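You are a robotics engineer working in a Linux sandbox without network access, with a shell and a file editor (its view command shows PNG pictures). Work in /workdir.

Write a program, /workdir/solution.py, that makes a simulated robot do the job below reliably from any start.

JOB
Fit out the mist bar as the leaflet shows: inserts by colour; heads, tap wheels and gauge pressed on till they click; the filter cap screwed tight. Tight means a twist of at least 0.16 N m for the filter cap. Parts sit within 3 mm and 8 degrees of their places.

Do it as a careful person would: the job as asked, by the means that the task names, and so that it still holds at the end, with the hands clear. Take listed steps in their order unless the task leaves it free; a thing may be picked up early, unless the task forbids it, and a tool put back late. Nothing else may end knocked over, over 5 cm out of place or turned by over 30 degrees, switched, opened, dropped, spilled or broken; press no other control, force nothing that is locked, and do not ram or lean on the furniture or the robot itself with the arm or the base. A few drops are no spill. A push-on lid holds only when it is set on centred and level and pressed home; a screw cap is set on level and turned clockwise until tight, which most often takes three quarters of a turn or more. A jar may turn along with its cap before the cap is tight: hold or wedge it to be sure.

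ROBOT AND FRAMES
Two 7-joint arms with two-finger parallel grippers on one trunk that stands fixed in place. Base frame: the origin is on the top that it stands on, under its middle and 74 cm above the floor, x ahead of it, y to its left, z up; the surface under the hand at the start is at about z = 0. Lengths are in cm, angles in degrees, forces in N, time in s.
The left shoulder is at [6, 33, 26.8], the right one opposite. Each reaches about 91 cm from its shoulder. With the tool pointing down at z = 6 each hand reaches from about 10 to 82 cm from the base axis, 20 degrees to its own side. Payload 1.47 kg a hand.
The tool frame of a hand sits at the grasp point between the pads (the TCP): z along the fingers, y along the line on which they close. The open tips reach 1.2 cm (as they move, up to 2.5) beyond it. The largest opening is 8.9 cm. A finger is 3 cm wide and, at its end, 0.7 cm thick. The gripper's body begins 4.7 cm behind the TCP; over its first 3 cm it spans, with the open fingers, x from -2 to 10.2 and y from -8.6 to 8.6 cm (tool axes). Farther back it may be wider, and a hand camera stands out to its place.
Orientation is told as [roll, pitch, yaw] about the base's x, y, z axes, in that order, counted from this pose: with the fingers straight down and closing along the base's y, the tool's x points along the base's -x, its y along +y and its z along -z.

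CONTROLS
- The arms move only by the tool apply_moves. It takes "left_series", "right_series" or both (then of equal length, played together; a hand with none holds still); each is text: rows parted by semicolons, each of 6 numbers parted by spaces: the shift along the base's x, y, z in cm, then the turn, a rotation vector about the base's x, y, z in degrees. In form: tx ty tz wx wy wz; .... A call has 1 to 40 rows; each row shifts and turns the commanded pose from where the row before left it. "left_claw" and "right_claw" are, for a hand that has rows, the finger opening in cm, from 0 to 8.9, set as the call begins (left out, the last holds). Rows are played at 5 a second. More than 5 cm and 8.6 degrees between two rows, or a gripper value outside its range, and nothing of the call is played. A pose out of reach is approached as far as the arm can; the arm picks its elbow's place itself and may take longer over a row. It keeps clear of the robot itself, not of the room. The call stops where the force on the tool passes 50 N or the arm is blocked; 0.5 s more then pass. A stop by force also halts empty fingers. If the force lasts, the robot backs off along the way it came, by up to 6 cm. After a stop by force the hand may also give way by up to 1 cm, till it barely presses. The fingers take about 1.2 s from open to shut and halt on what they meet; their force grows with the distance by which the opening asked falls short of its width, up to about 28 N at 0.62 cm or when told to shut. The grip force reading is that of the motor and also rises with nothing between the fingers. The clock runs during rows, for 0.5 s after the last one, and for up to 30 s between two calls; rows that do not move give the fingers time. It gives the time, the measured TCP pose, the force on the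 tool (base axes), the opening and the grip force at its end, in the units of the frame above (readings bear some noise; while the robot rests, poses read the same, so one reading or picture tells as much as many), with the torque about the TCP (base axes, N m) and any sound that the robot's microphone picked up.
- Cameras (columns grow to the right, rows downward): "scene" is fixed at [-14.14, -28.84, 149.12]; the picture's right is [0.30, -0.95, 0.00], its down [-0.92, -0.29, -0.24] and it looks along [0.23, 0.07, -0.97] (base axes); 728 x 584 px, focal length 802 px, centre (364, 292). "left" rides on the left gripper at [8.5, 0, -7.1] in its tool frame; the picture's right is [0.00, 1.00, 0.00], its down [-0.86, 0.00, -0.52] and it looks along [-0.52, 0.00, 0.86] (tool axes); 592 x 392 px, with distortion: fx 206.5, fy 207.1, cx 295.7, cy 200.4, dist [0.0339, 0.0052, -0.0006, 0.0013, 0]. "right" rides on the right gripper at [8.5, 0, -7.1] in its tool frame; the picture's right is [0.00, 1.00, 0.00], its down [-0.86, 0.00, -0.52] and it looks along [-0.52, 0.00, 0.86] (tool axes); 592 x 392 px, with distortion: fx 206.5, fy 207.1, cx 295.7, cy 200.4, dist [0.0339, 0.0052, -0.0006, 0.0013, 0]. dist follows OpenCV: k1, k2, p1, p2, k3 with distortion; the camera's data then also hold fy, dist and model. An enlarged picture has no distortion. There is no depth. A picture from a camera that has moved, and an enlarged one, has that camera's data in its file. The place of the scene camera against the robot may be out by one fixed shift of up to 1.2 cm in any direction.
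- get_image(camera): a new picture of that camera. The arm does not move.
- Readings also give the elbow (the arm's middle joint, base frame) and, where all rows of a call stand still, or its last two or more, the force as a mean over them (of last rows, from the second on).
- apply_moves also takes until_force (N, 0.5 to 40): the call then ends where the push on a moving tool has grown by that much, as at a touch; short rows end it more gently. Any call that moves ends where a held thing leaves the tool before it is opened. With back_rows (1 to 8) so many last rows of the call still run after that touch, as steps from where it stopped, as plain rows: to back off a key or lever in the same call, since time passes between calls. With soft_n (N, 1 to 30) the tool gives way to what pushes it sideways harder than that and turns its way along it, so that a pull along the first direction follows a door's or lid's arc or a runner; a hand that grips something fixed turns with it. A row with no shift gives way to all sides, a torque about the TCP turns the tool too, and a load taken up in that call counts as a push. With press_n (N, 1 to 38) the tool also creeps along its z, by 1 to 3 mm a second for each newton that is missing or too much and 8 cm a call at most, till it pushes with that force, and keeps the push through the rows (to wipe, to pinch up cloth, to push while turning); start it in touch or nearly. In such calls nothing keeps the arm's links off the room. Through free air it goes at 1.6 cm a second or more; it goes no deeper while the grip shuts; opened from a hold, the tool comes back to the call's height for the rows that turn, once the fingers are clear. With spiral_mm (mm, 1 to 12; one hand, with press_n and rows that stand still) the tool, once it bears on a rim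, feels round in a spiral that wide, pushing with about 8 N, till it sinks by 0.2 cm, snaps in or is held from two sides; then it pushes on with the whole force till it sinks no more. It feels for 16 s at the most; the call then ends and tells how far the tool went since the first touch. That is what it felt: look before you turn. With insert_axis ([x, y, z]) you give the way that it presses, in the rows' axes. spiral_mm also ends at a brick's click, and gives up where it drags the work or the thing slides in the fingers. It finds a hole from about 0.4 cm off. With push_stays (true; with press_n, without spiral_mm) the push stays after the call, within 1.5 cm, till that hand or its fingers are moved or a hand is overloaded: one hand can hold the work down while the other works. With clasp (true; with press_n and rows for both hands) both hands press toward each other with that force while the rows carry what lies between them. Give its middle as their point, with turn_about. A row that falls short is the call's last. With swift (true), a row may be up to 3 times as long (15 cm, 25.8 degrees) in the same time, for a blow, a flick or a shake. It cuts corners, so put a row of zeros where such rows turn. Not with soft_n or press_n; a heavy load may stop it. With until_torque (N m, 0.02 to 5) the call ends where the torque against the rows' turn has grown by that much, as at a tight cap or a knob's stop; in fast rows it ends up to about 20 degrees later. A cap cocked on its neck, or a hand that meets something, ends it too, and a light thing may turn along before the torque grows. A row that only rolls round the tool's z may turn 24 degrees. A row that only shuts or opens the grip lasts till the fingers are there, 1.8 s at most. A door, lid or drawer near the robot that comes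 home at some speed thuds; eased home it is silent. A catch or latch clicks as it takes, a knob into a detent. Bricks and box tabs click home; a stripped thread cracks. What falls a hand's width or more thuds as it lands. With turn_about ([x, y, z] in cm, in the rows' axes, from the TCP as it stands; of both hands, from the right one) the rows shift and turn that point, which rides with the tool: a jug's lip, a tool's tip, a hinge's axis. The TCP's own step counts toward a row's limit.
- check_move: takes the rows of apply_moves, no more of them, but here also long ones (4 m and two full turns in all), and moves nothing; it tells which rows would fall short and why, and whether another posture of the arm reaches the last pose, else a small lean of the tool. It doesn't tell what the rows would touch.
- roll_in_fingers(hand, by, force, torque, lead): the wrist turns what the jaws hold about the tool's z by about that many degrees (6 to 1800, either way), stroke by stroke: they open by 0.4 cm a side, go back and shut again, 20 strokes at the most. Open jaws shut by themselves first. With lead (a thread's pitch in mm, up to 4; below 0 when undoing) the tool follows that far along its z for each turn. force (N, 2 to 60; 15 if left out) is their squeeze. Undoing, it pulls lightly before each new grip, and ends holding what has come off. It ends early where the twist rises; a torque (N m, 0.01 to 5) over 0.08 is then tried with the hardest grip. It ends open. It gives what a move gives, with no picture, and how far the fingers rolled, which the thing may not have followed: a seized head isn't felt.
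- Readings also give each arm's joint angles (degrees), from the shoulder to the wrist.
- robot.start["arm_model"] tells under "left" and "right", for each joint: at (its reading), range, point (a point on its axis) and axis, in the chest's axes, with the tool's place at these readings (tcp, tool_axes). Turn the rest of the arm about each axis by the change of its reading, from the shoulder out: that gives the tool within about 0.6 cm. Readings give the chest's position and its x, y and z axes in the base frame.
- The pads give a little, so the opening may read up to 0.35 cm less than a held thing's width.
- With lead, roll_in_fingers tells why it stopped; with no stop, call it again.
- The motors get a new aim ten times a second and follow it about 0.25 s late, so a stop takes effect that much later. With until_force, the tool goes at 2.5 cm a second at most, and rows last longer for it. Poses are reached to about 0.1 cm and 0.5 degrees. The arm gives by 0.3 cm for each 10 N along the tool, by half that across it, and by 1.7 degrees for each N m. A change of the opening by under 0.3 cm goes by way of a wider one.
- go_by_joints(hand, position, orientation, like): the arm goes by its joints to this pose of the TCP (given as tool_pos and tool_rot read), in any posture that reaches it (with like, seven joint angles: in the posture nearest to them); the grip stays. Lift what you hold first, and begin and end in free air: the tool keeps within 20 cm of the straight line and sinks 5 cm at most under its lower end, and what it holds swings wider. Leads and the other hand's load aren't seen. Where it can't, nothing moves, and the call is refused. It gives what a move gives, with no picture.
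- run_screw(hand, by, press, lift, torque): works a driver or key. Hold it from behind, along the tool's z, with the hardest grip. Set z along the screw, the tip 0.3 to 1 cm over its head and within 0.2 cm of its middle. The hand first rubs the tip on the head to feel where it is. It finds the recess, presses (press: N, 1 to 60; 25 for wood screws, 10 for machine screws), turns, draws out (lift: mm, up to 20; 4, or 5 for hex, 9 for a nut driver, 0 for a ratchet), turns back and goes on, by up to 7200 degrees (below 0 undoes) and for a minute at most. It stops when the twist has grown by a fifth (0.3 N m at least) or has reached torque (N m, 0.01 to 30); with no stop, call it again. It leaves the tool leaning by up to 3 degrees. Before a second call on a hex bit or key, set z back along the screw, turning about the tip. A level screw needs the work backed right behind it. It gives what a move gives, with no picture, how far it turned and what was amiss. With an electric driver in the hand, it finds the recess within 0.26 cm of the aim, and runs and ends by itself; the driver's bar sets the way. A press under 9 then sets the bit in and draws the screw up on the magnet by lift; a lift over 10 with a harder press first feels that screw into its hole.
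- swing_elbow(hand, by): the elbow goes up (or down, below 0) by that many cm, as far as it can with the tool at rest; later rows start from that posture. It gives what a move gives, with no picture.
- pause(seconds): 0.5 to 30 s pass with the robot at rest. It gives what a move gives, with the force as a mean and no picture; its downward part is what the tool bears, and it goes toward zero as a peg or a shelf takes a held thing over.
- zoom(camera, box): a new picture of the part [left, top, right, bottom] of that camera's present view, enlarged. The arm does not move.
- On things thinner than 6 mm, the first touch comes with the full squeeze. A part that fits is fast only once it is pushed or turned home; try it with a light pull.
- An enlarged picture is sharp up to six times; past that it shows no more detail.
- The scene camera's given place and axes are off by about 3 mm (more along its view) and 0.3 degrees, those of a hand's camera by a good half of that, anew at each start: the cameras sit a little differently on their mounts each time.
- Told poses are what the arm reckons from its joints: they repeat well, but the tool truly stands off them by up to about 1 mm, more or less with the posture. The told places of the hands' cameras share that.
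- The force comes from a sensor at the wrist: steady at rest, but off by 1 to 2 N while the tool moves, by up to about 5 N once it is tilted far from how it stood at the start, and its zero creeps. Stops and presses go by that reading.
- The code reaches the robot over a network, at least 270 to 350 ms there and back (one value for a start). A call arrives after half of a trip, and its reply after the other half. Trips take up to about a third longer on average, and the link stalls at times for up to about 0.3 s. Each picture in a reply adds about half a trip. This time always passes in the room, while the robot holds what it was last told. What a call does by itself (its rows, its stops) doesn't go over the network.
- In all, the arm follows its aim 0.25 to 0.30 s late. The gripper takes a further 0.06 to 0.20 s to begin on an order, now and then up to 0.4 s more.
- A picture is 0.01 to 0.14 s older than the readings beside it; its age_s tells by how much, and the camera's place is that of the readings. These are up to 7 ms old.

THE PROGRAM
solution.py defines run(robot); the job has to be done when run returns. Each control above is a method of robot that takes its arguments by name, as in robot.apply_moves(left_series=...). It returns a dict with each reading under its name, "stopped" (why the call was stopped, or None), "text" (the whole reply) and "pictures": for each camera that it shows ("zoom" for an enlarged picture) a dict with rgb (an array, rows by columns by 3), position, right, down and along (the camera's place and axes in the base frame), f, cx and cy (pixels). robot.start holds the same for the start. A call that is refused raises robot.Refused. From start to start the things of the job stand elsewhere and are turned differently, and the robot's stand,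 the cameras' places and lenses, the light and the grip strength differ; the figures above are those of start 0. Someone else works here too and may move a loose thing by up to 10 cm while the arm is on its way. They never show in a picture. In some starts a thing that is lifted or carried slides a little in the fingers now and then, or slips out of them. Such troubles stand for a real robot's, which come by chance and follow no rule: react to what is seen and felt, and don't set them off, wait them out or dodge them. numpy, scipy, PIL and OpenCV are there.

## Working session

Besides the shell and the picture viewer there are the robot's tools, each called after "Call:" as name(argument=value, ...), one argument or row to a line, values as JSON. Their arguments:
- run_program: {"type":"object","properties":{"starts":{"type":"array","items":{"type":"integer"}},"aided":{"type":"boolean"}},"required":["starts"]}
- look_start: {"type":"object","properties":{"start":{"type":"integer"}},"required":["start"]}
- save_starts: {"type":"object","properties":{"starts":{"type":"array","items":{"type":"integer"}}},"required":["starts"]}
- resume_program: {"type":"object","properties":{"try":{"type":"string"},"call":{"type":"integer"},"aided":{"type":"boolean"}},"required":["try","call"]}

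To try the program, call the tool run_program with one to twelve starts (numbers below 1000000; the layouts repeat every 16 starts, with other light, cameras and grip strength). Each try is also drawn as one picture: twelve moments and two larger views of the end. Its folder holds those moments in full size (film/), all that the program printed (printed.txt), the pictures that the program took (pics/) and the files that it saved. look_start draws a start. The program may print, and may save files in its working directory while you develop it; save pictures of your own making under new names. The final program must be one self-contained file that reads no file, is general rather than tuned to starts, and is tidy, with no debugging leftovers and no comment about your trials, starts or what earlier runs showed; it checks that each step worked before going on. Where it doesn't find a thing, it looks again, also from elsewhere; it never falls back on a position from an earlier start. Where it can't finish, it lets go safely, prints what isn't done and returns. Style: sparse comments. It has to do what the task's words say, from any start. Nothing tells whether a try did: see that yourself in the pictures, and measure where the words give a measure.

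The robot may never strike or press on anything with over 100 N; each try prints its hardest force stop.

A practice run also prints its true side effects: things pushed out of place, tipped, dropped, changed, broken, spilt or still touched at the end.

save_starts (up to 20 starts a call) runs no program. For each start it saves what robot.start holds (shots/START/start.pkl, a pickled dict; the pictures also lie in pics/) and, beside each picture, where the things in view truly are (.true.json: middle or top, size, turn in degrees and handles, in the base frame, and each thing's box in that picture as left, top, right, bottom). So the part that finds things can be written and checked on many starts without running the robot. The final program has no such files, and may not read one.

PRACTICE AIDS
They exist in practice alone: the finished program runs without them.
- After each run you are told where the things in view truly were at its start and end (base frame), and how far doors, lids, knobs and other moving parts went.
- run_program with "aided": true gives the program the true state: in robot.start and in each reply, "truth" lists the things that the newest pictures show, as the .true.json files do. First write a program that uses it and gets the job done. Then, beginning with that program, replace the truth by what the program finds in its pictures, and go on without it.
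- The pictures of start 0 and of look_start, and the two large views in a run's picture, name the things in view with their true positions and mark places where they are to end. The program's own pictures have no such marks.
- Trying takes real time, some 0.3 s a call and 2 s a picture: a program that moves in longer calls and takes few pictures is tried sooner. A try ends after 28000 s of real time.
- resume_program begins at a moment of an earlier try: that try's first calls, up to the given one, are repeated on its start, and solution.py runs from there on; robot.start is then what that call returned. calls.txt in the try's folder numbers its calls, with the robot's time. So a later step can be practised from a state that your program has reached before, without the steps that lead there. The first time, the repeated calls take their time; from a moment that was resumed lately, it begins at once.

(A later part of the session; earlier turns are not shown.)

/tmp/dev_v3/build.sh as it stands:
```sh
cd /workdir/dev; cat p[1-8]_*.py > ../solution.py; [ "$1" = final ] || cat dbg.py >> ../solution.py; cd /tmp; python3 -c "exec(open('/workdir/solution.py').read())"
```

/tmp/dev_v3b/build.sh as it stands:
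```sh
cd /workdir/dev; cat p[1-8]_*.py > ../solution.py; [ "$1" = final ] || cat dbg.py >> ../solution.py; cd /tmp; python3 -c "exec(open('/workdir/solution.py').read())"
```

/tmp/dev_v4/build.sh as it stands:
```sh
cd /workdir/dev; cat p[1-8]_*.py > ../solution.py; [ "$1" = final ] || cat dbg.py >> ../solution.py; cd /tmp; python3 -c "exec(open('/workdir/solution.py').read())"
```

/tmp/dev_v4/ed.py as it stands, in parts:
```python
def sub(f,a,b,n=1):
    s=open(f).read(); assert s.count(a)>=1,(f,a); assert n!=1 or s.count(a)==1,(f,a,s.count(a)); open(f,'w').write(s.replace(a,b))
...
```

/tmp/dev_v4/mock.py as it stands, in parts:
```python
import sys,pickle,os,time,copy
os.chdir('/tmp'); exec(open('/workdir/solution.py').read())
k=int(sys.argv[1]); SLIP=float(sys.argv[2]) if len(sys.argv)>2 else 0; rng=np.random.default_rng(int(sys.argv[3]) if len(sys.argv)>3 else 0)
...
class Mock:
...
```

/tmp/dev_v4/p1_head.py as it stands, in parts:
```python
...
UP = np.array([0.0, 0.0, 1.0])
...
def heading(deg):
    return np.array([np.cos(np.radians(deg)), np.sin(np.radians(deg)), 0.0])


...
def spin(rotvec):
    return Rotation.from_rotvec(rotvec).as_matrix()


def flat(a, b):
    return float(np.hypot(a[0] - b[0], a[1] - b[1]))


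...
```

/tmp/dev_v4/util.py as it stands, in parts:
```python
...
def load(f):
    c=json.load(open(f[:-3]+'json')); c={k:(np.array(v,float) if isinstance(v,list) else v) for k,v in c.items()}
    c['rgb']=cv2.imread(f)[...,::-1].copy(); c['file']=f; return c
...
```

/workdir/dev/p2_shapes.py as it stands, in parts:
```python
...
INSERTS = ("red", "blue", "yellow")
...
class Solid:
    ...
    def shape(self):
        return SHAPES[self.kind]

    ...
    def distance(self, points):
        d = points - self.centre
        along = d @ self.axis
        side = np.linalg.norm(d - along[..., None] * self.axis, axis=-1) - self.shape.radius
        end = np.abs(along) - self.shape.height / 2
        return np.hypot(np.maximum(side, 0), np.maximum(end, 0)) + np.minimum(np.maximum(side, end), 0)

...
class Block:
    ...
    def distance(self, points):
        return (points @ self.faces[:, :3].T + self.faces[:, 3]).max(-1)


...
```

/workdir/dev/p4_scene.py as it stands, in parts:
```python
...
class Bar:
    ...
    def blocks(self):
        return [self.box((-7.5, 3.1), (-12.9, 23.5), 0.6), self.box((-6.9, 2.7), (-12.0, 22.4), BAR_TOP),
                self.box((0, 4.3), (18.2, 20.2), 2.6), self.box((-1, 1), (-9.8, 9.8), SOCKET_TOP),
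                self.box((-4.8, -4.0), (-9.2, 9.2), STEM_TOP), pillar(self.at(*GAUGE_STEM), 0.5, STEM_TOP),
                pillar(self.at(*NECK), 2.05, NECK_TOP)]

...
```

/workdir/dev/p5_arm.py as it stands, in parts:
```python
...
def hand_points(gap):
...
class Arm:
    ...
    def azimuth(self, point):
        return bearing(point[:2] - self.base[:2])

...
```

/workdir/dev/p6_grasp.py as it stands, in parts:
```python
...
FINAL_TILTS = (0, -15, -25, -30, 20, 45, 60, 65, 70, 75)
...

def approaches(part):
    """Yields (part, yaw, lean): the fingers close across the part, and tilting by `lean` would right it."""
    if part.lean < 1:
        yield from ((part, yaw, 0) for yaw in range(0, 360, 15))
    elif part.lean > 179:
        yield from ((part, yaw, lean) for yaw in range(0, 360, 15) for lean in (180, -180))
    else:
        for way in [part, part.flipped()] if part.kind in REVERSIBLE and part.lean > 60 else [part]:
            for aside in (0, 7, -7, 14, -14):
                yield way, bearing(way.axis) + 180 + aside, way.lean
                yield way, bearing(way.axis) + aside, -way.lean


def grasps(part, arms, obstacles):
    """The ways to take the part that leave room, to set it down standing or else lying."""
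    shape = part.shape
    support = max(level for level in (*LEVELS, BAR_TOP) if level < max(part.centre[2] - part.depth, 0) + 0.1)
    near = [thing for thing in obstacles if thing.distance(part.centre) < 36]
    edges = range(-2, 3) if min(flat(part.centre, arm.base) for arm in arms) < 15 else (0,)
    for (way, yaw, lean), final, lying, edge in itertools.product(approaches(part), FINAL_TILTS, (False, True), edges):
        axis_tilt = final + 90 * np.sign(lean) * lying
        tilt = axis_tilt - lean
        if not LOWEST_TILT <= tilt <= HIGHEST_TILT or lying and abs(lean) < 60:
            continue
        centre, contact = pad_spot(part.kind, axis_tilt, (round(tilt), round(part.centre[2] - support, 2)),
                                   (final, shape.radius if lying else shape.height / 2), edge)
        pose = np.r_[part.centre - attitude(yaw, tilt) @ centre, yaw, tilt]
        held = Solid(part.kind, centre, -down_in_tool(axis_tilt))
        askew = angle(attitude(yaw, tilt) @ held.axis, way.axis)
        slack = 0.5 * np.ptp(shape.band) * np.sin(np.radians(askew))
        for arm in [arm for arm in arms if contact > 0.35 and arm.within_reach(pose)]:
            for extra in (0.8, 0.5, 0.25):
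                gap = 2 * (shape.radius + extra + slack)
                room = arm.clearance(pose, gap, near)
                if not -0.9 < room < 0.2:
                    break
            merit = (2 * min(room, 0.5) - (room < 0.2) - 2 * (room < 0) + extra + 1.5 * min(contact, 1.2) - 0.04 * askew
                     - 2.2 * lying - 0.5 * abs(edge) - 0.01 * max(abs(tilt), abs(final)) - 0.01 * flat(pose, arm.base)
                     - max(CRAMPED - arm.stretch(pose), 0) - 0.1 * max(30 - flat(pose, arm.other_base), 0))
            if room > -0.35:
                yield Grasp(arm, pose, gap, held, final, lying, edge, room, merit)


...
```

View /tmp/m.png

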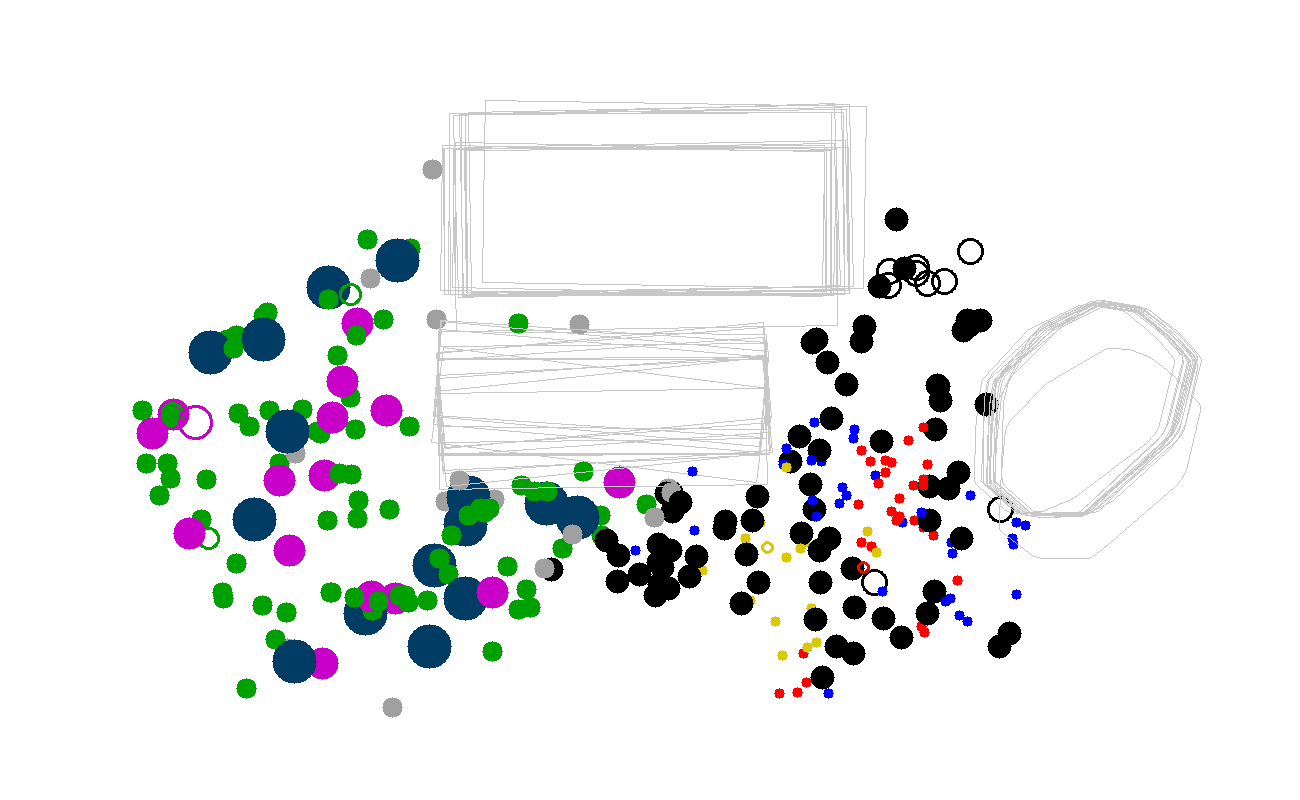

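```bash
cd /workdir/dev && cat > mock_extra.py <<'E'
def _check(s,**o):
    n='left' if 'left_series' in o else 'right'; a=s.A[n]; rows=np.array([r.split() for r in o[n+'_series'].split(';')],float)
    p,R=a.position,a.rotation; pts=hand_points(round(a.gap,1))[0]
    for r in rows:
        p=p+r[:3]; R=spin(np.radians(r[3:]))@R; w=p+pts@R.T
        need=8.3 if abs(a.azimuth(p))<45 else 7.7
        if (np.hypot(*(w-a.base)[:,:2].T)<np.where(w[:,2]<9.5,need,7.0)).any(): return dict(text='the hand would fall short: row ... body')
    return dict(text='')
Mock.check_move=_check
if os.environ.get('RAND'):
    g=np.random.default_rng(int(os.environ['RAND'])); _log=open(f'/tmp/mockr{os.environ["RAND"]}.txt','w')
    pool=[]
    for j in range(16):
        w=pickle.load(open(f'/workdir/dev/worlds/{j}.pkl','rb'))
        pool+=[(p[0],p[1]-[0,w['bar'][0][1],0],abs(p[2][2])<.5) for p in w['parts']]
    grp=lambda kd:kd in INSERTS+('head',)
    W.clear()
    for kd in ['cap','gauge','screen']+['wheel']*5+['head']*5+['red','red','blue','blue','yellow']:
        while True:
            cand=[q for q in pool if grp(q[0])==grp(kd)]; q=cand[g.integers(len(cand))]
            c=q[1]+[0,BAR.origin[1],0]+g.normal(0,2.5,3); c[2]=.5
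            lying=kd!='cap' and (q[2] or g.random()<.02)
            p=Solid(kd,c,heading(g.uniform(0,360)) if lying else UP.copy(),1.0); r=max(p.shape.radius,p.shape.height/2*lying)
            gap=lambda B: min(b.distance(c) for b in B)-r
            if (gap(BAR.blocks())>1.5 and gap(_L)>2.2 and gap(_C)>0 and min(flat(c,[6,s*33]) for s in (1,-1))-r>8+2*lying and 6<c[0]<66 and abs(c[1])<68
                and all(flat(c,o.centre)-r-o.shape.radius>2.2 for o in W)): break
        dy=c[1]-BAR.origin[1]; c[2]=p.depth+0.9*(24<c[0]<50 and (-42<dy<-16 or 23<dy<49)); W.append(p)
E
sh build.sh; for k in 8 14; do (python3 mock.py $k 2>&1 | uniq | tail -8 > /tmp/o$k.txt) & done; wait; cat /tmp/o8.txt /tmp/o14.txt; grep "^pick.*\[14\.[0-9]* -34\|^pick.*\[12\.[0-9]* -27" /tmp/mock8.txt /tmp/mock14.txt | cut -c1-220; for r in 1 2; do (RAND=$r python3 mock.py $r 2>&1 | uniq | tail -8 > /tmp/o$r.txt) & done; wait; cat /tmp/o1.txt /tmp/o2.txt
```

```text
layout 8: fitted 18 calls 437 pics 89 clock 637 cpu 81
NEAR right [ 13.5 -25.5   7.  240.  -30. ] -0.24
NEAR right [ 13.5 -25.5   8.5 240.  -30. ] -0.19
layout 14: fitted 18 calls 496 pics 98 clock 692 cpu 82
/tmp/mock8.txt:pick  <red [14.81 -34.86 1.50] l0.0 h0 s0.90> <red y8.8> [] -> <right [16.58 -35.88 3.75 150.00 -25.00] gap2.8 fin-25 e2 room0.23 held[-0.90 0.00 2.90]>
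/tmp/mock14.txt:pick  <yellow [12.45 -27.22 1.50] l0.0 h0 s0.90> <yellow y0.0> [] -> <right [13.45 -25.48 3.57 240.00 -30.00] gap1.7 fin-30 e1 room-0.24 held[-0.70 0.00 2.80]>
layout 1: fitted 18 calls 423 pics 87 clock 629 cpu 79
layout 2: fitted 18 calls 485 pics 101 clock 723 cpu 88
```

```bash
cd /workdir/dev && python3 - <<'E'
from ed import *
sub('p6_grasp.py','def approaches(part):','def approaches(part, outward):')
sub('p6_grasp.py','''        yield from ((part, yaw, 0) for yaw in range(0, 360, 15))''','''        yield from ((part, outward + turn, 0) for turn in range(0, 360, 15))''')
sub('p6_grasp.py','''        yield from ((part, yaw, lean) for yaw in range(0, 360, 15) for lean in (180, -180))''','''        yield from ((part, outward + turn, lean) for turn in range(0, 360, 15) for lean in (180, -180))''')
sub('p6_grasp.py','''    edges = range(-2, 3) if min(flat(part.centre, arm.base) for arm in arms) < 15 else (0,)
    for (way, yaw, lean), final, lying, edge in itertools.product(approaches(part), FINAL_TILTS, (False, True), edges):
''','''    nearest = min(arms, key=lambda arm: flat(part.centre, arm.base))
    edges = range(-2, 3) if flat(part.centre, nearest.base) < 15 else (0,)
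    ways = approaches(part, nearest.azimuth(part.centre))
    for (way, yaw, lean), final, lying, edge in itertools.product(ways, FINAL_TILTS, (False, True), edges):
''')
E
sh build.sh; for k in 8 14; do (python3 mock.py $k 2>&1 | uniq | tail -8 > /tmp/o$k.txt) & done; wait; cat /tmp/o8.txt /tmp/o14.txt; grep "^pick.*\[14\.[0-9]* -34\|^pick.*\[12\.[0-9]* -27" /tmp/mock8.txt /tmp/mock14.txt | cut -c1-220; grep -n "^pick  <head.*<red" /tmp/mock8.txt | cut -c1-200; grep -n "unlike" p7_job.py
```

```text
layout 8: fitted 18 calls 438 pics 89 clock 638 cpu 82
layout 14: fitted 18 calls 482 pics 98 clock 693 cpu 80
/tmp/mock8.txt:pick  <red [14.81 -34.86 1.50] l0.0 h0 s0.90> <red y8.8> [] -> <right [16.51 -35.72 3.70 153.10 -25.00] gap2.8 fin-25 e1 room0.21 held[-0.80 0.00 2.80]>
/tmp/mock14.txt:pick  <yellow [12.45 -27.22 1.50] l0.0 h0 s0.90> <yellow y0.0> [] -> <right [13.97 -25.86 3.75 221.86 -25.00] gap2.8 fin-25 e2 room0.40 held[-0.90 0.00 2.90]>
226:            tried = sum(ramp(grasp.unlike(other), 30, 0) for other in self.failed if flat(grasp.pose, other.pose) < 3)
256:            if len(refused) < 8 and all(grasp.unlike(other) >= 25 for other in refused):
313:        options = [g for g in grasps(part, [arm], self.obstacles(part)) if g.unlike(grasp) < 15]
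316:        grasp = min(options, key=grasp.unlike)
```

```bash
cd /workdir/dev && rm -rf /tmp/mk && mkdir -p /tmp/mk && cp ../solution.py /tmp/mk/solution.py && sed "s#/workdir/solution.py#/tmp/mk/solution.py#" mock.py > /tmp/mk/mock.py && (nohup sh -c 'seq 3 50 | xargs -P2 -I{} sh -c "RAND={} python3 /tmp/mk/mock.py \$(({} % 16)) 2>&1 | uniq | tail -12 > /tmp/mk/r{}.txt"' > /dev/null 2>&1 &)
```

```text
(no output)
```

Call:
run_program(
  starts=[56,49,52,53,55,57,58,59,61,62],
)

```text
start 56: the program ran to its end; ended at 962 s after 472 calls; force stops 0; side effects: none; picture: runs/021_start56/film.png
truly, at the start (base frame, cm): mist bar middle [41.8, 0.5, 2.8], turned -89.0 degrees; red flow insert middle [14.8, -34.8, 1.5], turned -4.0 degrees; blue flow insert middle [32.1, -9.4, 1.5], turned 4.0 degrees; yellow flow insert middle [25.5, -28.8, 2.4], turned 85.0 degrees; blue flow insert middle [26.5, -45.3, 1.5], turned 24.0 degrees; red flow insert middle [32.0, -30.8, 2.4], turned -70.0 degrees; filter screen middle [21.0, 7.1, 2.1], turned -3.0 degrees; mist head middle [30.3, -37.8, 3.6], turned -112.0 degrees; tap wheel middle [38.2, 48.6, 0.9], turned -115.0 degrees; mist head middle [22.7, -1.1, 2.7], turned 114.0 degrees; tap wheel middle [47.0, 41.2, 1.8], turned -6.0 degrees; mist head middle [27.6, -7.1, 2.7], turned -132.0 degrees; tap wheel middle [17.8, 42.7, 0.9], turned -35.0 degrees; mist head middle [19.8, -23.5, 2.7], turned 179.0 degrees; tap wheel middle [38.7, 37.5, 1.8], turned -82.0 degrees; mist head middle [12.7, -25.4, 2.7], turned -146.0 degrees
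truly, at the end (base frame, cm): mist bar middle [41.7, 0.5, 2.8], turned -89.0 degrees; filter screen middle [40.9, 14.5, 5.1], turned 28.0 degrees; mist head middle [43.2, 4.2, 5.7], turned -53.0 degrees; tap wheel middle [38.8, 4.1, 3.9], turned 173.0 degrees; mist head middle [43.3, -9.0, 5.7], turned 78.0 degrees; tap wheel middle [38.9, -4.7, 3.9], turned -62.0 degrees; mist head middle [43.4, -13.4, 5.7], turned -151.0 degrees; tap wheel middle [38.8, -0.3, 3.9], turned -104.0 degrees; mist head middle [43.3, -4.6, 5.7], turned 174.0 degrees; tap wheel middle [38.9, -9.1, 3.9], turned -149.0 degrees; mist head middle [43.2, -0.2, 5.8], turned -163.0 degrees; tap wheel middle [39.0, -13.5, 3.9], turned 31.0 degrees; filter cap middle [40.9, 14.5, 6.2], turned 169.0 degrees; pressure gauge middle [41.0, 9.1, 4.4], turned -123.0 degrees; yellow painting shirt middle [38.9, -53.0, 3.3], its own corners (two of the hem, then the upper outer ends) [[30.5, -54.0, 0.2], [37.5, -52.6, 0.1], [43.4, -62.8, 0.1], [32.9, -45.6, 0.1]], the middle of its top edge [47.6, -55.6, 0.2], 21% lying open; mist head board middle [36.5, -31.5, 0.5], turned -90.0 degrees
the left arm fell short of its pose
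the gauge is not where it should be
the left arm fell short of its pose
the gauge is not where it should be

start 49: the program ran to its end; ended at 939 s after 455 calls; force stops 0; side effects: none; picture: runs/021_start49/film.png
truly, at the start (base frame, cm): mist bar middle [38.9, 19.1, 2.8], turned -87.0 degrees; red flow insert middle [24.1, -9.5, 2.4], turned 88.0 degrees; blue flow insert middle [33.3, -5.3, 2.4], turned -91.0 degrees; yellow flow insert middle [23.7, 0.8, 0.6], turned -166.0 degrees; blue flow insert middle [18.3, -26.7, 1.5], turned -173.0 degrees; red flow insert middle [32.7, -16.8, 2.4], turned -129.0 degrees; filter screen middle [28.8, 36.5, 2.1], turned -132.0 degrees; mist head middle [48.1, -21.4, 3.6], turned -82.0 degrees; tap wheel middle [27.6, 26.1, 0.9], turned -19.0 degrees; mist head middle [39.9, -18.2, 3.6], turned 103.0 degrees; tap wheel middle [49.0, 43.4, 1.8], turned -8.0 degrees; mist head middle [19.1, 11.7, 2.7], turned 59.0 degrees; tap wheel middle [27.2, 19.3, 0.9], turned 18.0 degrees; mist head middle [11.6, -8.5, 2.7], turned -105.0 degrees; tap wheel middle [18.7, 49.3, 0.9], turned -20.0 degrees; mist head middle [25.8, 5.5, 2.7], turned 115.0 degrees
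truly, at the end (base frame, cm): mist bar middle [38.9, 19.1, 2.8], turned -87.0 degrees; filter screen middle [37.6, 33.1, 5.1], turned -139.0 degrees; mist head middle [40.2, 22.8, 5.7], turned -35.0 degrees; tap wheel middle [36.4, 9.4, 3.9], turned -44.0 degrees; mist head middle [40.6, 14.0, 5.7], turned 128.0 degrees; tap wheel middle [36.0, 18.2, 3.9], turned -19.0 degrees; mist head middle [40.8, 9.6, 5.7], turned 91.0 degrees; tap wheel middle [36.7, 5.0, 3.9], turned 9.0 degrees; mist head middle [40.4, 18.5, 5.8], turned -119.0 degrees; tap wheel middle [35.8, 22.6, 3.9], turned -86.0 degrees; mist head middle [41.0, 5.2, 5.7], turned 127.0 degrees; tap wheel middle [36.2, 13.8, 3.9], turned -133.0 degrees; filter cap middle [37.6, 33.1, 6.2], turned -159.0 degrees; pressure gauge middle [37.9, 27.7, 4.4], turned 128.0 degrees; filter and tap board middle [36.3, 53.3, 0.5], turned -90.0 degrees; yellow painting shirt middle [38.9, -33.0, 3.3], its own corners (two of the hem, then the upper outer ends) [[30.5, -33.9, 0.2], [37.5, -32.6, 0.1], [43.4, -42.7, 0.1], [32.9, -25.6, 0.1]], the middle of its top edge [47.6, -35.6, 0.2], 21% lying open
the gauge is not where it should be

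start 52: the program ran to its end; ended at 919 s after 458 calls; force stops 0; side effects: none; picture: runs/021_start52/film.png
truly, at the start (base frame, cm): mist bar middle [41.2, 19.7, 2.8], turned -86.0 degrees; blue flow insert middle [28.4, -6.4, 2.4], turned 74.0 degrees; yellow flow insert middle [24.2, -2.7, 2.4], turned 61.0 degrees; red flow insert middle [35.6, -14.1, 2.4], turned -41.0 degrees; filter screen middle [28.9, 31.8, 2.1], turned -60.0 degrees; mist head middle [20.3, 10.2, 2.7], turned -102.0 degrees; tap wheel middle [24.5, 63.7, 1.2], turned 0.0 degrees; mist head middle [41.7, -7.2, 3.6], turned 5.0 degrees; tap wheel middle [54.6, 42.6, 0.9], turned 145.0 degrees; mist head middle [48.9, -20.6, 3.6], turned 7.0 degrees; tap wheel middle [49.8, 57.1, 1.8], turned 152.0 degrees; mist head middle [52.8, -11.9, 1.4], turned 89.0 degrees; tap wheel middle [8.0, 59.5, 0.9], turned 123.0 degrees; mist head middle [32.1, -19.7, 3.6], turned 102.0 degrees; tap wheel middle [39.0, 71.0, 0.9], turned 26.0 degrees; filter cap middle [16.2, 46.2, 1.6], turned -72.0 degrees
truly, at the end (base frame, cm): mist bar middle [41.2, 19.7, 2.8], turned -86.0 degrees; filter screen middle [39.7, 33.7, 5.1], turned -52.0 degrees; mist head middle [43.3, 10.2, 5.7], turned -70.0 degrees; tap wheel middle [38.0, 23.1, 3.9], turned -175.0 degrees; mist head middle [43.6, 5.8, 5.7], turned 17.0 degrees; tap wheel middle [39.2, 5.5, 3.9], turned -27.0 degrees; mist head middle [43.0, 14.6, 5.7], turned 40.0 degrees; tap wheel middle [38.9, 9.9, 3.9], turned 44.0 degrees; mist head middle [42.4, 23.4, 5.7], turned 109.0 degrees; tap wheel middle [38.6, 14.3, 3.9], turned 17.0 degrees; mist head middle [42.7, 19.0, 5.7], turned 124.0 degrees; tap wheel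 middle [38.3, 18.7, 3.9], turned -48.0 degrees; filter cap middle [39.6, 33.6, 6.2], turned -96.0 degrees; pressure gauge middle [40.0, 28.2, 4.4], turned 92.0 degrees; filter and tap board middle [36.5, 51.5, 0.5], turned -90.0 degrees; yellow painting shirt middle [38.9, -33.0, 3.3], its own corners (two of the hem, then the upper outer ends) [[30.5, -34.0, 0.2], [37.5, -32.6, 0.1], [43.4, -42.8, 0.1], [32.9, -25.6, 0.1]], the middle of its top edge [47.6, -35.6, 0.2], 21% lying open

start 53: the program ran to its end; ended at 866 s after 419 calls; force stops 0; side effects: none; picture: runs/021_start53/film.png
truly, at the start (base frame, cm): mist bar middle [42.2, -9.0, 2.8], turned -85.0 degrees; red flow insert middle [19.8, -48.2, 1.5], turned -60.0 degrees; blue flow insert middle [30.1, -35.4, 2.4], turned -15.0 degrees; yellow flow insert middle [16.7, -31.9, 1.5], turned 8.0 degrees; blue flow insert middle [25.9, -55.7, 1.5], turned 158.0 degrees; red flow insert middle [30.4, -43.2, 2.4], turned -148.0 degrees; filter screen middle [30.0, -16.0, 2.1], turned -133.0 degrees; mist head middle [16.8, -36.7, 2.7], turned -133.0 degrees; tap wheel middle [16.8, 16.8, 0.9], turned 100.0 degrees; mist head middle [39.3, -51.3, 3.6], turned -26.0 degrees; tap wheel middle [17.9, 10.7, 0.9], turned 45.0 degrees; mist head middle [24.5, -48.6, 3.6], turned 24.0 degrees; tap wheel middle [33.2, 41.8, 0.9], turned -152.0 degrees; mist head middle [54.4, -42.3, 2.7], turned -60.0 degrees; tap wheel middle [23.7, -4.4, 0.9], turned 41.0 degrees; mist head middle [46.2, -32.0, 3.6], turned 31.0 degrees
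truly, at the end (base frame, cm): mist bar middle [42.1, -8.9, 2.8], turned -85.0 degrees; filter screen middle [40.3, 5.0, 5.1], turned -117.0 degrees; mist head middle [44.1, -14.0, 5.7], turned -78.0 degrees; tap wheel middle [39.3, -10.0, 3.9], turned 104.0 degrees; mist head middle [43.7, -9.6, 5.7], turned 22.0 degrees; tap wheel middle [39.7, -14.4, 3.9], turned 80.0 degrees; mist head middle [43.3, -5.2, 5.7], turned 100.0 degrees; tap wheel middle [38.9, -5.6, 3.9], turned 136.0 degrees; mist head middle [44.5, -18.4, 5.7], turned -59.0 degrees; tap wheel middle [40.5, -23.2, 3.9], turned 3.0 degrees; mist head middle [44.9, -22.7, 5.7], turned 50.0 degrees; tap wheel middle [40.1, -18.8, 3.9], turned 123.0 degrees; filter cap middle [40.2, 4.9, 6.2], turned 52.0 degrees; pressure gauge middle [40.7, -0.4, 4.4], turned 21.0 degrees; yellow painting shirt middle [38.9, -63.0, 3.3], its own corners (two of the hem, then the upper outer ends) [[30.5, -64.0, 0.2], [37.5, -62.6, 0.1], [43.4, -72.8, 0.1], [32.9, -55.6, 0.1]], the middle of its top edge [47.6, -65.6, 0.2], 21% lying open; mist head board middle [36.5, -41.5, 0.5], turned -90.0 degrees

start 55: the program ran to its end; ended at 980 s after 467 calls; force stops 0; side effects: none; picture: runs/021_start55/film.png
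truly, at the start (base frame, cm): mist bar middle [43.1, 4.7, 2.8], turned -94.0 degrees; red flow insert middle [25.9, -31.0, 2.4], turned -178.0 degrees; blue flow insert middle [31.7, -25.6, 2.4], turned -137.0 degrees; yellow flow insert middle [11.6, -15.3, 1.5], turned -28.0 degrees; blue flow insert middle [18.0, -34.0, 1.5], turned -79.0 degrees; red flow insert middle [30.6, -30.9, 2.4], turned -104.0 degrees; filter screen middle [53.4, 30.5, 2.1], turned -88.0 degrees; mist head middle [20.6, 0.5, 2.7], turned 115.0 degrees; tap wheel middle [18.4, 18.4, 0.9], turned -115.0 degrees; mist head middle [44.2, -20.3, 3.6], turned 130.0 degrees; mist head middle [41.6, -32.7, 3.6], turned -117.0 degrees; tap wheel middle [27.4, 17.8, 0.9], turned -127.0 degrees; mist head middle [29.4, -12.6, 2.7], turned 33.0 degrees; tap wheel middle [21.8, 45.4, 1.3], turned 13.0 degrees; mist head middle [15.8, -26.6, 2.7], turned -110.0 degrees; tap wheel middle [38.0, 52.6, 0.9], turned -88.0 degrees
truly, at the end (base frame, cm): mist bar middle [43.1, 4.7, 2.8], turned -94.0 degrees; filter screen middle [43.4, 18.7, 5.1], turned -89.0 degrees; mist head middle [44.2, -0.6, 5.7], turned 90.0 degrees; tap wheel middle [39.5, -4.7, 3.9], turned -130.0 degrees; mist head middle [43.6, -9.3, 5.8], turned 137.0 degrees; tap wheel middle [40.4, 8.5, 3.9], turned 127.0 degrees; mist head middle [44.5, 3.8, 5.7], turned -76.0 degrees; tap wheel middle [39.2, -9.1, 3.9], turned -141.0 degrees; mist head middle [43.9, -5.0, 5.7], turned 34.0 degrees; tap wheel middle [39.8, -0.3, 3.9], turned -89.0 degrees; mist head middle [44.8, 8.2, 5.7], turned -116.0 degrees; tap wheel middle [40.1, 4.1, 3.9], turned -154.0 degrees; filter cap middle [43.4, 18.7, 6.2], turned -96.0 degrees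; pressure gauge middle [43.1, 13.3, 4.4], turned 127.0 degrees; yellow painting shirt middle [38.9, -48.0, 3.3], its own corners (two of the hem, then the upper outer ends) [[30.5, -48.9, 0.2], [37.5, -47.6, 0.1], [43.4, -57.7, 0.1], [32.9, -40.6, 0.1]], the middle of its top edge [47.7, -50.6, 0.2], 21% lying open; filter and tap board middle [36.5, 36.5, 0.5], turned -90.0 degrees

start 57: the program ran to its end; ended at 972 s after 464 calls; force stops 0; side effects: none; picture: runs/021_start57/film.png
truly, at the start (base frame, cm): mist bar middle [41.4, 0.8, 2.8], turned -95.0 degrees; red flow insert middle [8.3, -22.1, 1.5], turned 156.0 degrees; blue flow insert middle [36.6, -27.5, 2.4], turned -72.0 degrees; yellow flow insert middle [22.9, -29.9, 2.4], turned -127.0 degrees; blue flow insert middle [22.8, -38.3, 2.4], turned -113.0 degrees; red flow insert middle [27.4, -31.6, 2.4], turned -145.0 degrees; filter screen middle [34.2, 34.7, 3.0], turned -173.0 degrees; mist head middle [26.3, -13.1, 2.7], turned 157.0 degrees; tap wheel middle [31.3, 48.5, 0.9], turned -105.0 degrees; mist head middle [18.2, -5.4, 2.7], turned -177.0 degrees; tap wheel middle [28.4, -4.4, 0.9], turned -34.0 degrees; mist head middle [35.7, -21.4, 3.6], turned 120.0 degrees; tap wheel middle [39.1, 33.8, 1.8], turned 179.0 degrees; mist head middle [13.9, -44.6, 2.7], turned 96.0 degrees; tap wheel middle [40.4, 28.5, 1.8], turned -16.0 degrees; mist head middle [24.4, -24.7, 3.6], turned -86.0 degrees
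truly, at the end (base frame, cm): mist bar middle [41.4, 0.8, 2.8], turned -95.0 degrees; filter screen middle [42.0, 14.8, 5.1], turned 124.0 degrees; mist head middle [42.0, -8.9, 5.7], turned 152.0 degrees; tap wheel middle [38.8, 4.6, 3.9], turned -172.0 degrees; mist head middle [42.4, -4.5, 5.7], turned 157.0 degrees; tap wheel middle [37.3, -12.9, 3.9], turned -47.0 degrees; mist head middle [41.7, -13.3, 5.7], turned 124.0 degrees; tap wheel middle [38.4, 0.2, 3.9], turned 113.0 degrees; mist head middle [43.2, 4.3, 5.7], turned 177.0 degrees; tap wheel middle [38.0, -4.2, 3.9], turned -21.0 degrees; mist head middle [42.8, -0.1, 5.7], turned -85.0 degrees; tap wheel middle [37.7, -8.5, 3.9], turned -66.0 degrees; filter cap middle [42.0, 14.8, 6.2], turned -36.0 degrees; pressure gauge middle [41.6, 9.4, 4.4], turned 44.0 degrees; yellow painting shirt middle [38.9, -53.0, 3.3], its own corners (two of the hem, then the upper outer ends) [[30.5, -53.9, 0.2], [37.5, -52.6, 0.1], [43.4, -62.7, 0.1], [32.9, -45.6, 0.1]], the middle of its top edge [47.7, -55.6, 0.2], 21% lying open; filter and tap board middle [36.5, 31.5, 0.5], turned -90.0 degrees
the gauge does not rest as it seemed to

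start 58: the program ran to its end; ended at 1023 s after 555 calls; force stops 0; side effects: none; picture: runs/021_start58/film.png
truly, at the start (base frame, cm): mist bar middle [36.4, -4.0, 2.8], turned -89.0 degrees; red flow insert middle [24.8, -40.6, 2.4], turned -118.0 degrees; blue flow insert middle [26.9, -27.6, 2.4], turned -147.0 degrees; yellow flow insert middle [26.3, -21.4, 1.5], turned 161.0 degrees; blue flow insert middle [23.8, -49.5, 1.5], turned -172.0 degrees; red flow insert middle [26.5, -36.5, 2.4], turned -114.0 degrees; filter screen middle [5.2, 19.0, 2.1], turned -175.0 degrees; mist head middle [19.9, -5.6, 2.7], turned -70.0 degrees; tap wheel middle [26.9, 10.7, 0.9], turned -8.0 degrees; mist head middle [48.7, -45.9, 2.7], turned 155.0 degrees; tap wheel middle [19.0, 4.3, 0.9], turned 161.0 degrees; mist head middle [52.5, -34.6, 2.7], turned 92.0 degrees; tap wheel middle [38.3, 36.4, 1.8], turned -2.0 degrees; mist head middle [21.2, -31.6, 3.6], turned 65.0 degrees; tap wheel middle [46.8, 23.4, 0.9], turned 9.0 degrees; mist head middle [17.2, -19.2, 2.7], turned -66.0 degrees
truly, at the end (base frame, cm): mist bar middle [36.3, -3.9, 2.8], turned -89.0 degrees; yellow flow insert middle [38.0, -9.1, 4.5], turned 161.0 degrees; blue flow insert middle [23.8, -49.5, 1.5], turned -172.0 degrees; mist head middle [38.0, -13.5, 5.7], turned -102.0 degrees; tap wheel middle [33.6, -13.6, 3.9], turned -80.0 degrees; mist head middle [48.7, -45.9, 2.7], turned 155.0 degrees; tap wheel middle [33.7, -18.0, 3.9], turned 167.0 degrees; mist head middle [37.8, -0.3, 5.7], turned -75.0 degrees; tap wheel middle [33.4, -0.4, 3.9], turned -53.0 degrees; mist head middle [37.9, -9.1, 5.7], turned 76.0 degrees; tap wheel middle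 [33.5, -4.8, 3.9], turned -37.0 degrees; mist head middle [38.1, -17.9, 5.7], turned -108.0 degrees; tap wheel middle [33.5, -9.2, 3.9], turned -19.0 degrees; filter cap middle [35.5, 10.0, 6.2], turned 176.0 degrees; pressure gauge middle [35.6, 4.6, 4.4], turned 30.0 degrees; yellow painting shirt middle [33.9, -58.0, 3.3], its own corners (two of the hem, then the upper outer ends) [[25.5, -59.0, 0.2], [32.5, -57.6, 0.1], [38.4, -67.8, 0.1], [27.9, -50.6, 0.1]], the middle of its top edge [42.6, -60.6, 0.2], 21% lying open
the blue insert does not rest as it seemed to
there is no way to grip the blue insert
there is no way to grip the blue insert
there is no way to grip the blue insert
there is no way to grip the blue insert
there is no way to grip the blue insert
there is no way to grip the blue insert
there is no way to grip the blue insert
there is no way to grip the blue insert
there is no way to grip the blue insert
there is no way to grip the blue insert
there is no way to grip the blue insert
there is no way to grip the blue insert
there is no way to grip the blue insert
there is no way to grip the blue insert
there is no way to grip the blue insert
there is no way to grip the blue insert
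there is no way to grip the blue insert
there is no way to grip the blue insert
there is no way to grip the blue insert
Not done: the blue insert 13.2 cm along the bar from the first socket
Not done: the head 13.2 cm along the bar from the first socket

start 59: the program ran to its end; ended at 997 s after 497 calls; force stops 0; side effects: none; picture: runs/021_start59/film.png
truly, at the start (base frame, cm): mist bar middle [40.0, 10.0, 2.8], turned -90.0 degrees; red flow insert middle [21.1, -19.1, 0.6], turned 84.0 degrees; blue flow insert middle [34.4, -10.6, 1.5], turned -131.0 degrees; yellow flow insert middle [15.1, -9.3, 1.5], turned 63.0 degrees; red flow insert middle [28.1, -18.6, 2.4], turned -90.0 degrees; filter screen middle [29.7, 2.2, 2.1], turned -123.0 degrees; mist head middle [26.3, -6.8, 2.7], turned 146.0 degrees; tap wheel middle [17.6, 31.4, 0.9], turned -37.0 degrees; mist head middle [23.1, -14.3, 3.6], turned -86.0 degrees; tap wheel middle [28.0, 23.4, 0.9], turned 123.0 degrees; mist head middle [53.0, -28.2, 1.4], turned 88.0 degrees; tap wheel middle [18.1, 37.4, 0.9], turned -107.0 degrees; mist head middle [21.3, 3.2, 2.7], turned -142.0 degrees; tap wheel middle [37.1, 31.2, 1.3], turned -31.0 degrees; mist head middle [26.3, -26.5, 3.6], turned -40.0 degrees; tap wheel middle [48.7, 19.1, 0.9], turned -168.0 degrees
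truly, at the end (base frame, cm): mist bar middle [40.0, 10.0, 2.8], turned -90.0 degrees; filter screen middle [39.4, 24.0, 5.1], turned -85.0 degrees; mist head middle [41.5, -4.0, 5.7], turned 138.0 degrees; tap wheel middle [37.1, 9.2, 3.9], turned -74.0 degrees; mist head middle [41.5, 4.9, 5.7], turned -89.0 degrees; tap wheel middle [37.1, 0.4, 3.9], turned 64.0 degrees; mist head middle [41.5, 13.7, 5.8], turned -153.0 degrees; tap wheel middle [37.1, 4.8, 3.9], turned -127.0 degrees; mist head middle [41.5, 0.4, 5.7], turned -124.0 degrees; tap wheel middle [37.1, 13.6, 3.9], turned -77.0 degrees; mist head middle [41.5, 9.2, 5.7], turned -13.0 degrees; tap wheel middle [37.1, -4.0, 3.9], turned 166.0 degrees; filter cap middle [39.4, 24.0, 6.2], turned -43.0 degrees; pressure gauge middle [39.4, 18.6, 4.4], turned 53.0 degrees; yellow painting shirt middle [38.9, -43.0, 3.3], its own corners (two of the hem, then the upper outer ends) [[30.5, -43.9, 0.2], [37.5, -42.6, 0.1], [43.4, -52.7, 0.1], [32.9, -35.6, 0.1]], the middle of its top edge [47.6, -45.6, 0.2], 21% lying open; filter and tap board middle [38.8, 42.7, 0.5], turned -81.0 degrees
the wheel is not where it should be
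the wheel does not rest as it seemed to

start 61: the program ran to its end; ended at 1193 s after 605 calls; force stops 0; side effects: none; picture: runs/021_start61/film.png
truly, at the start (base frame, cm): mist bar middle [42.3, 10.4, 2.8], turned -95.0 degrees; red flow insert middle [30.5, -20.2, 2.4], turned 9.0 degrees; blue flow insert middle [37.3, -13.1, 2.4], turned -115.0 degrees; yellow flow insert middle [32.3, -10.0, 1.5], turned -131.0 degrees; blue flow insert middle [29.2, -30.5, 2.4], turned -119.0 degrees; red flow insert middle [35.3, -20.1, 2.4], turned -5.0 degrees; filter screen middle [31.3, 26.3, 2.1], turned 98.0 degrees; mist head middle [54.5, -24.5, 1.4], turned -95.0 degrees; tap wheel middle [51.9, 38.3, 1.2], turned 87.0 degrees; mist head middle [28.6, 1.8, 2.7], turned -61.0 degrees; mist head middle [22.5, 0.0, 2.7], turned 93.0 degrees; mist head middle [25.0, -11.7, 3.6], turned -63.0 degrees; tap wheel middle [29.0, 37.5, 1.8], turned -44.0 degrees; filter cap middle [36.7, 45.4, 2.5], turned 8.0 degrees; pressure gauge middle [25.3, 56.3, 1.4], turned -37.0 degrees; filter and tap board middle [36.5, 41.5, 0.5], turned -90.0 degrees
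truly, at the end (base frame, cm): mist bar middle [42.3, 10.4, 2.8], turned -95.0 degrees; red flow insert middle [44.2, 13.9, 4.5], turned 36.0 degrees; filter screen middle [43.0, 24.4, 5.1], turned 92.0 degrees; mist head middle [44.2, 14.0, 5.7], turned -138.0 degrees; tap wheel middle [39.8, 14.3, 3.9], turned -123.0 degrees; mist head middle [42.6, -3.7, 5.8], turned -47.0 degrees; tap wheel middle [38.2, -3.2, 3.9], turned -86.0 degrees; mist head middle [43.8, 9.6, 5.8], turned 157.0 degrees; tap wheel middle [39.0, 5.5, 3.9], turned 5.0 degrees; mist head middle [43.0, 0.8, 5.7], turned 122.0 degrees; tap wheel middle [39.4, 9.9, 3.9], turned 173.0 degrees; mist head middle [43.4, 5.2, 5.7], turned -74.0 degrees; tap wheel middle [38.6, 1.1, 3.9], turned -62.0 degrees; filter cap middle [43.0, 24.4, 6.2], turned -26.0 degrees; pressure gauge middle [42.5, 19.1, 4.4], turned -107.0 degrees; yellow painting shirt middle [38.9, -43.0, 3.3], its own corners (two of the hem, then the upper outer ends) [[30.5, -43.9, 0.2], [37.5, -42.6, 0.1], [43.4, -52.7, 0.1], [32.9, -35.6, 0.1]], the middle of its top edge [47.6, -45.6, 0.2], 21% lying open
the right arm has no way to the bar
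the right arm has no way to the bar
the right arm has no way to the bar
the right arm has no way to the bar
the right arm has no way to the bar
the right arm has no way to the bar
the right arm has no way to the bar
the right arm has no way to the bar
the right arm has no way to the bar

start 62: the program ran to its end; ended at 1159 s after 554 calls; force stops 0; side effects: none; picture: runs/021_start62/film.png
truly, at the start (base frame, cm): mist bar middle [42.0, -4.7, 2.8], turned -86.0 degrees; red flow insert middle [29.1, -37.4, 2.4], turned -45.0 degrees; blue flow insert middle [25.6, -14.6, 1.5], turned -67.0 degrees; blue flow insert middle [18.7, -35.5, 1.5], turned 158.0 degrees; red flow insert middle [33.1, -36.5, 2.4], turned -90.0 degrees; filter screen middle [27.1, -10.2, 2.1], turned 47.0 degrees; mist head middle [30.7, -27.4, 3.6], turned 110.0 degrees; tap wheel middle [16.3, 30.7, 0.9], turned 96.0 degrees; mist head middle [53.1, -40.6, 1.4], turned 89.0 degrees; tap wheel middle [26.8, 22.8, 1.8], turned -90.0 degrees; mist head middle [16.3, -40.5, 2.7], turned -17.0 degrees; tap wheel middle [57.8, 21.6, 0.9], turned -56.0 degrees; mist head middle [12.6, -48.4, 2.7], turned -114.0 degrees; tap wheel middle [32.1, -2.3, 0.9], turned 90.0 degrees; mist head middle [54.4, -36.3, 1.4], turned 93.0 degrees; tap wheel middle [36.7, 22.9, 1.8], turned 65.0 degrees
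truly, at the end (base frame, cm): mist bar middle [42.0, -4.7, 2.8], turned -86.0 degrees; blue flow insert middle [43.6, -5.4, 4.5], turned -97.0 degrees; filter screen middle [40.4, 9.2, 5.1], turned 49.0 degrees; mist head middle [44.5, -18.6, 5.7], turned 115.0 degrees; tap wheel middle [38.9, -1.3, 3.9], turned 52.0 degrees; mist head middle [43.2, -1.0, 5.7], turned 18.0 degrees; tap wheel middle [39.5, -10.1, 3.9], turned -120.0 degrees; mist head middle [44.2, -14.2, 5.7], turned 37.0 degrees; tap wheel middle [39.2, -5.7, 3.9], turned -100.0 degrees; mist head middle [43.9, -9.8, 5.8], turned -44.0 degrees; tap wheel middle [40.1, -18.9, 3.9], turned 41.0 degrees; mist head middle [43.6, -5.4, 5.7], turned 82.0 degrees; tap wheel middle [39.8, -14.5, 3.9], turned 26.0 degrees; filter cap middle [40.4, 9.2, 6.2], turned 63.0 degrees; pressure gauge middle [40.8, 3.8, 4.4], turned -54.0 degrees; yellow painting shirt middle [38.9, -58.0, 3.2], its own corners (two of the hem, then the upper outer ends) [[30.5, -58.9, 0.2], [37.5, -57.6, 0.1], [43.4, -67.7, 0.1], [32.9, -50.6, 0.1]], the middle of its top edge [47.7, -60.6, 0.2], 21% lying open
the wheel is not where it should be
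the blue insert does not rest as it seemed to
```

```bash
cd /workdir; ls; ls dev; ls runs | tail -20; ls /tmp/mk | head -80; pgrep -af mock
```

```text
dev
pics
runs
shots
solution.py
start0
base.py
build.sh
dbg.py
dims.py
e1.py
e10.py
e11.py
e12.py
e2.py
e3.py
e4.py
e5.py
e6.py
e7.py
e8.py
e9.py
ed.py
ent.py
ex.sh
ids.py
ih.py
lg.sh
lib.py
mkworld.py
mkworld2.py
mock.py
mock_extra.py
mockall.sh
mont.py
p1_head.py
p2_shapes.py
p3_view.py
p4_scene.py
p5_arm.py
p6_grasp.py
p7_job.py
show.py
t_cal.py
t_col.py
t_det.py
t_dims.py
t_disc.py
t_ex.py
t_fp.py
t_g.py
t_g2.py
t_g3.py
t_gv.py
t_ih.py
t_job.py
t_leaf.py
t_lf2.py
t_loc.py
t_ov.py
t_plan.py
t_probe.py
t_sl.py
t_st.py
t_sv.py
t_tone.py
t_ws.py
truth.py
util.py
worlds
018_start14
019_start32
019_start34
019_start35
019_start38
019_start40
019_start44
019_start46
019_start47
020_start8
021_start49
021_start52
021_start53
021_start55
021_start56
021_start57
021_start58
021_start59
021_start61
021_start62
mock.py
r10.txt
r11.txt
r12.txt
r13.txt
r14.txt
r15.txt
r16.txt
r17.txt
r18.txt
r19.txt
r20.txt
r21.txt
r22.txt
r23.txt
r24.txt
r25.txt
r26.txt
r27.txt
r28.txt
r29.txt
r3.txt
r30.txt
r31.txt
r32.txt
r33.txt
r34.txt
r35.txt
r36.txt
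r37.txt
r38.txt
r39.txt
r4.txt
r40.txt
r41.txt
r42.txt
r43.txt
r44.txt
r45.txt
r46.txt
r5.txt
r6.txt
r7.txt
r8.txt
r9.txt
solution.py
8607 sh -c seq 3 50 | xargs -P2 -I{} sh -c "RAND={} python3 /tmp/mk/mock.py \$(({} % 16)) 2>&1 | uniq | tail -12 > /tmp/mk/r{}.txt"
8617 xargs -P2 -I{} sh -c RAND={} python3 /tmp/mk/mock.py $(({} % 16)) 2>&1 | uniq | tail -12 > /tmp/mk/r{}.txt
9211 sh -c RAND=45 python3 /tmp/mk/mock.py $((45 % 16)) 2>&1 | uniq | tail -12 > /tmp/mk/r45.txt
9218 sh -c RAND=46 python3 /tmp/mk/mock.py $((46 % 16)) 2>&1 | uniq | tail -12 > /tmp/mk/r46.txt
```

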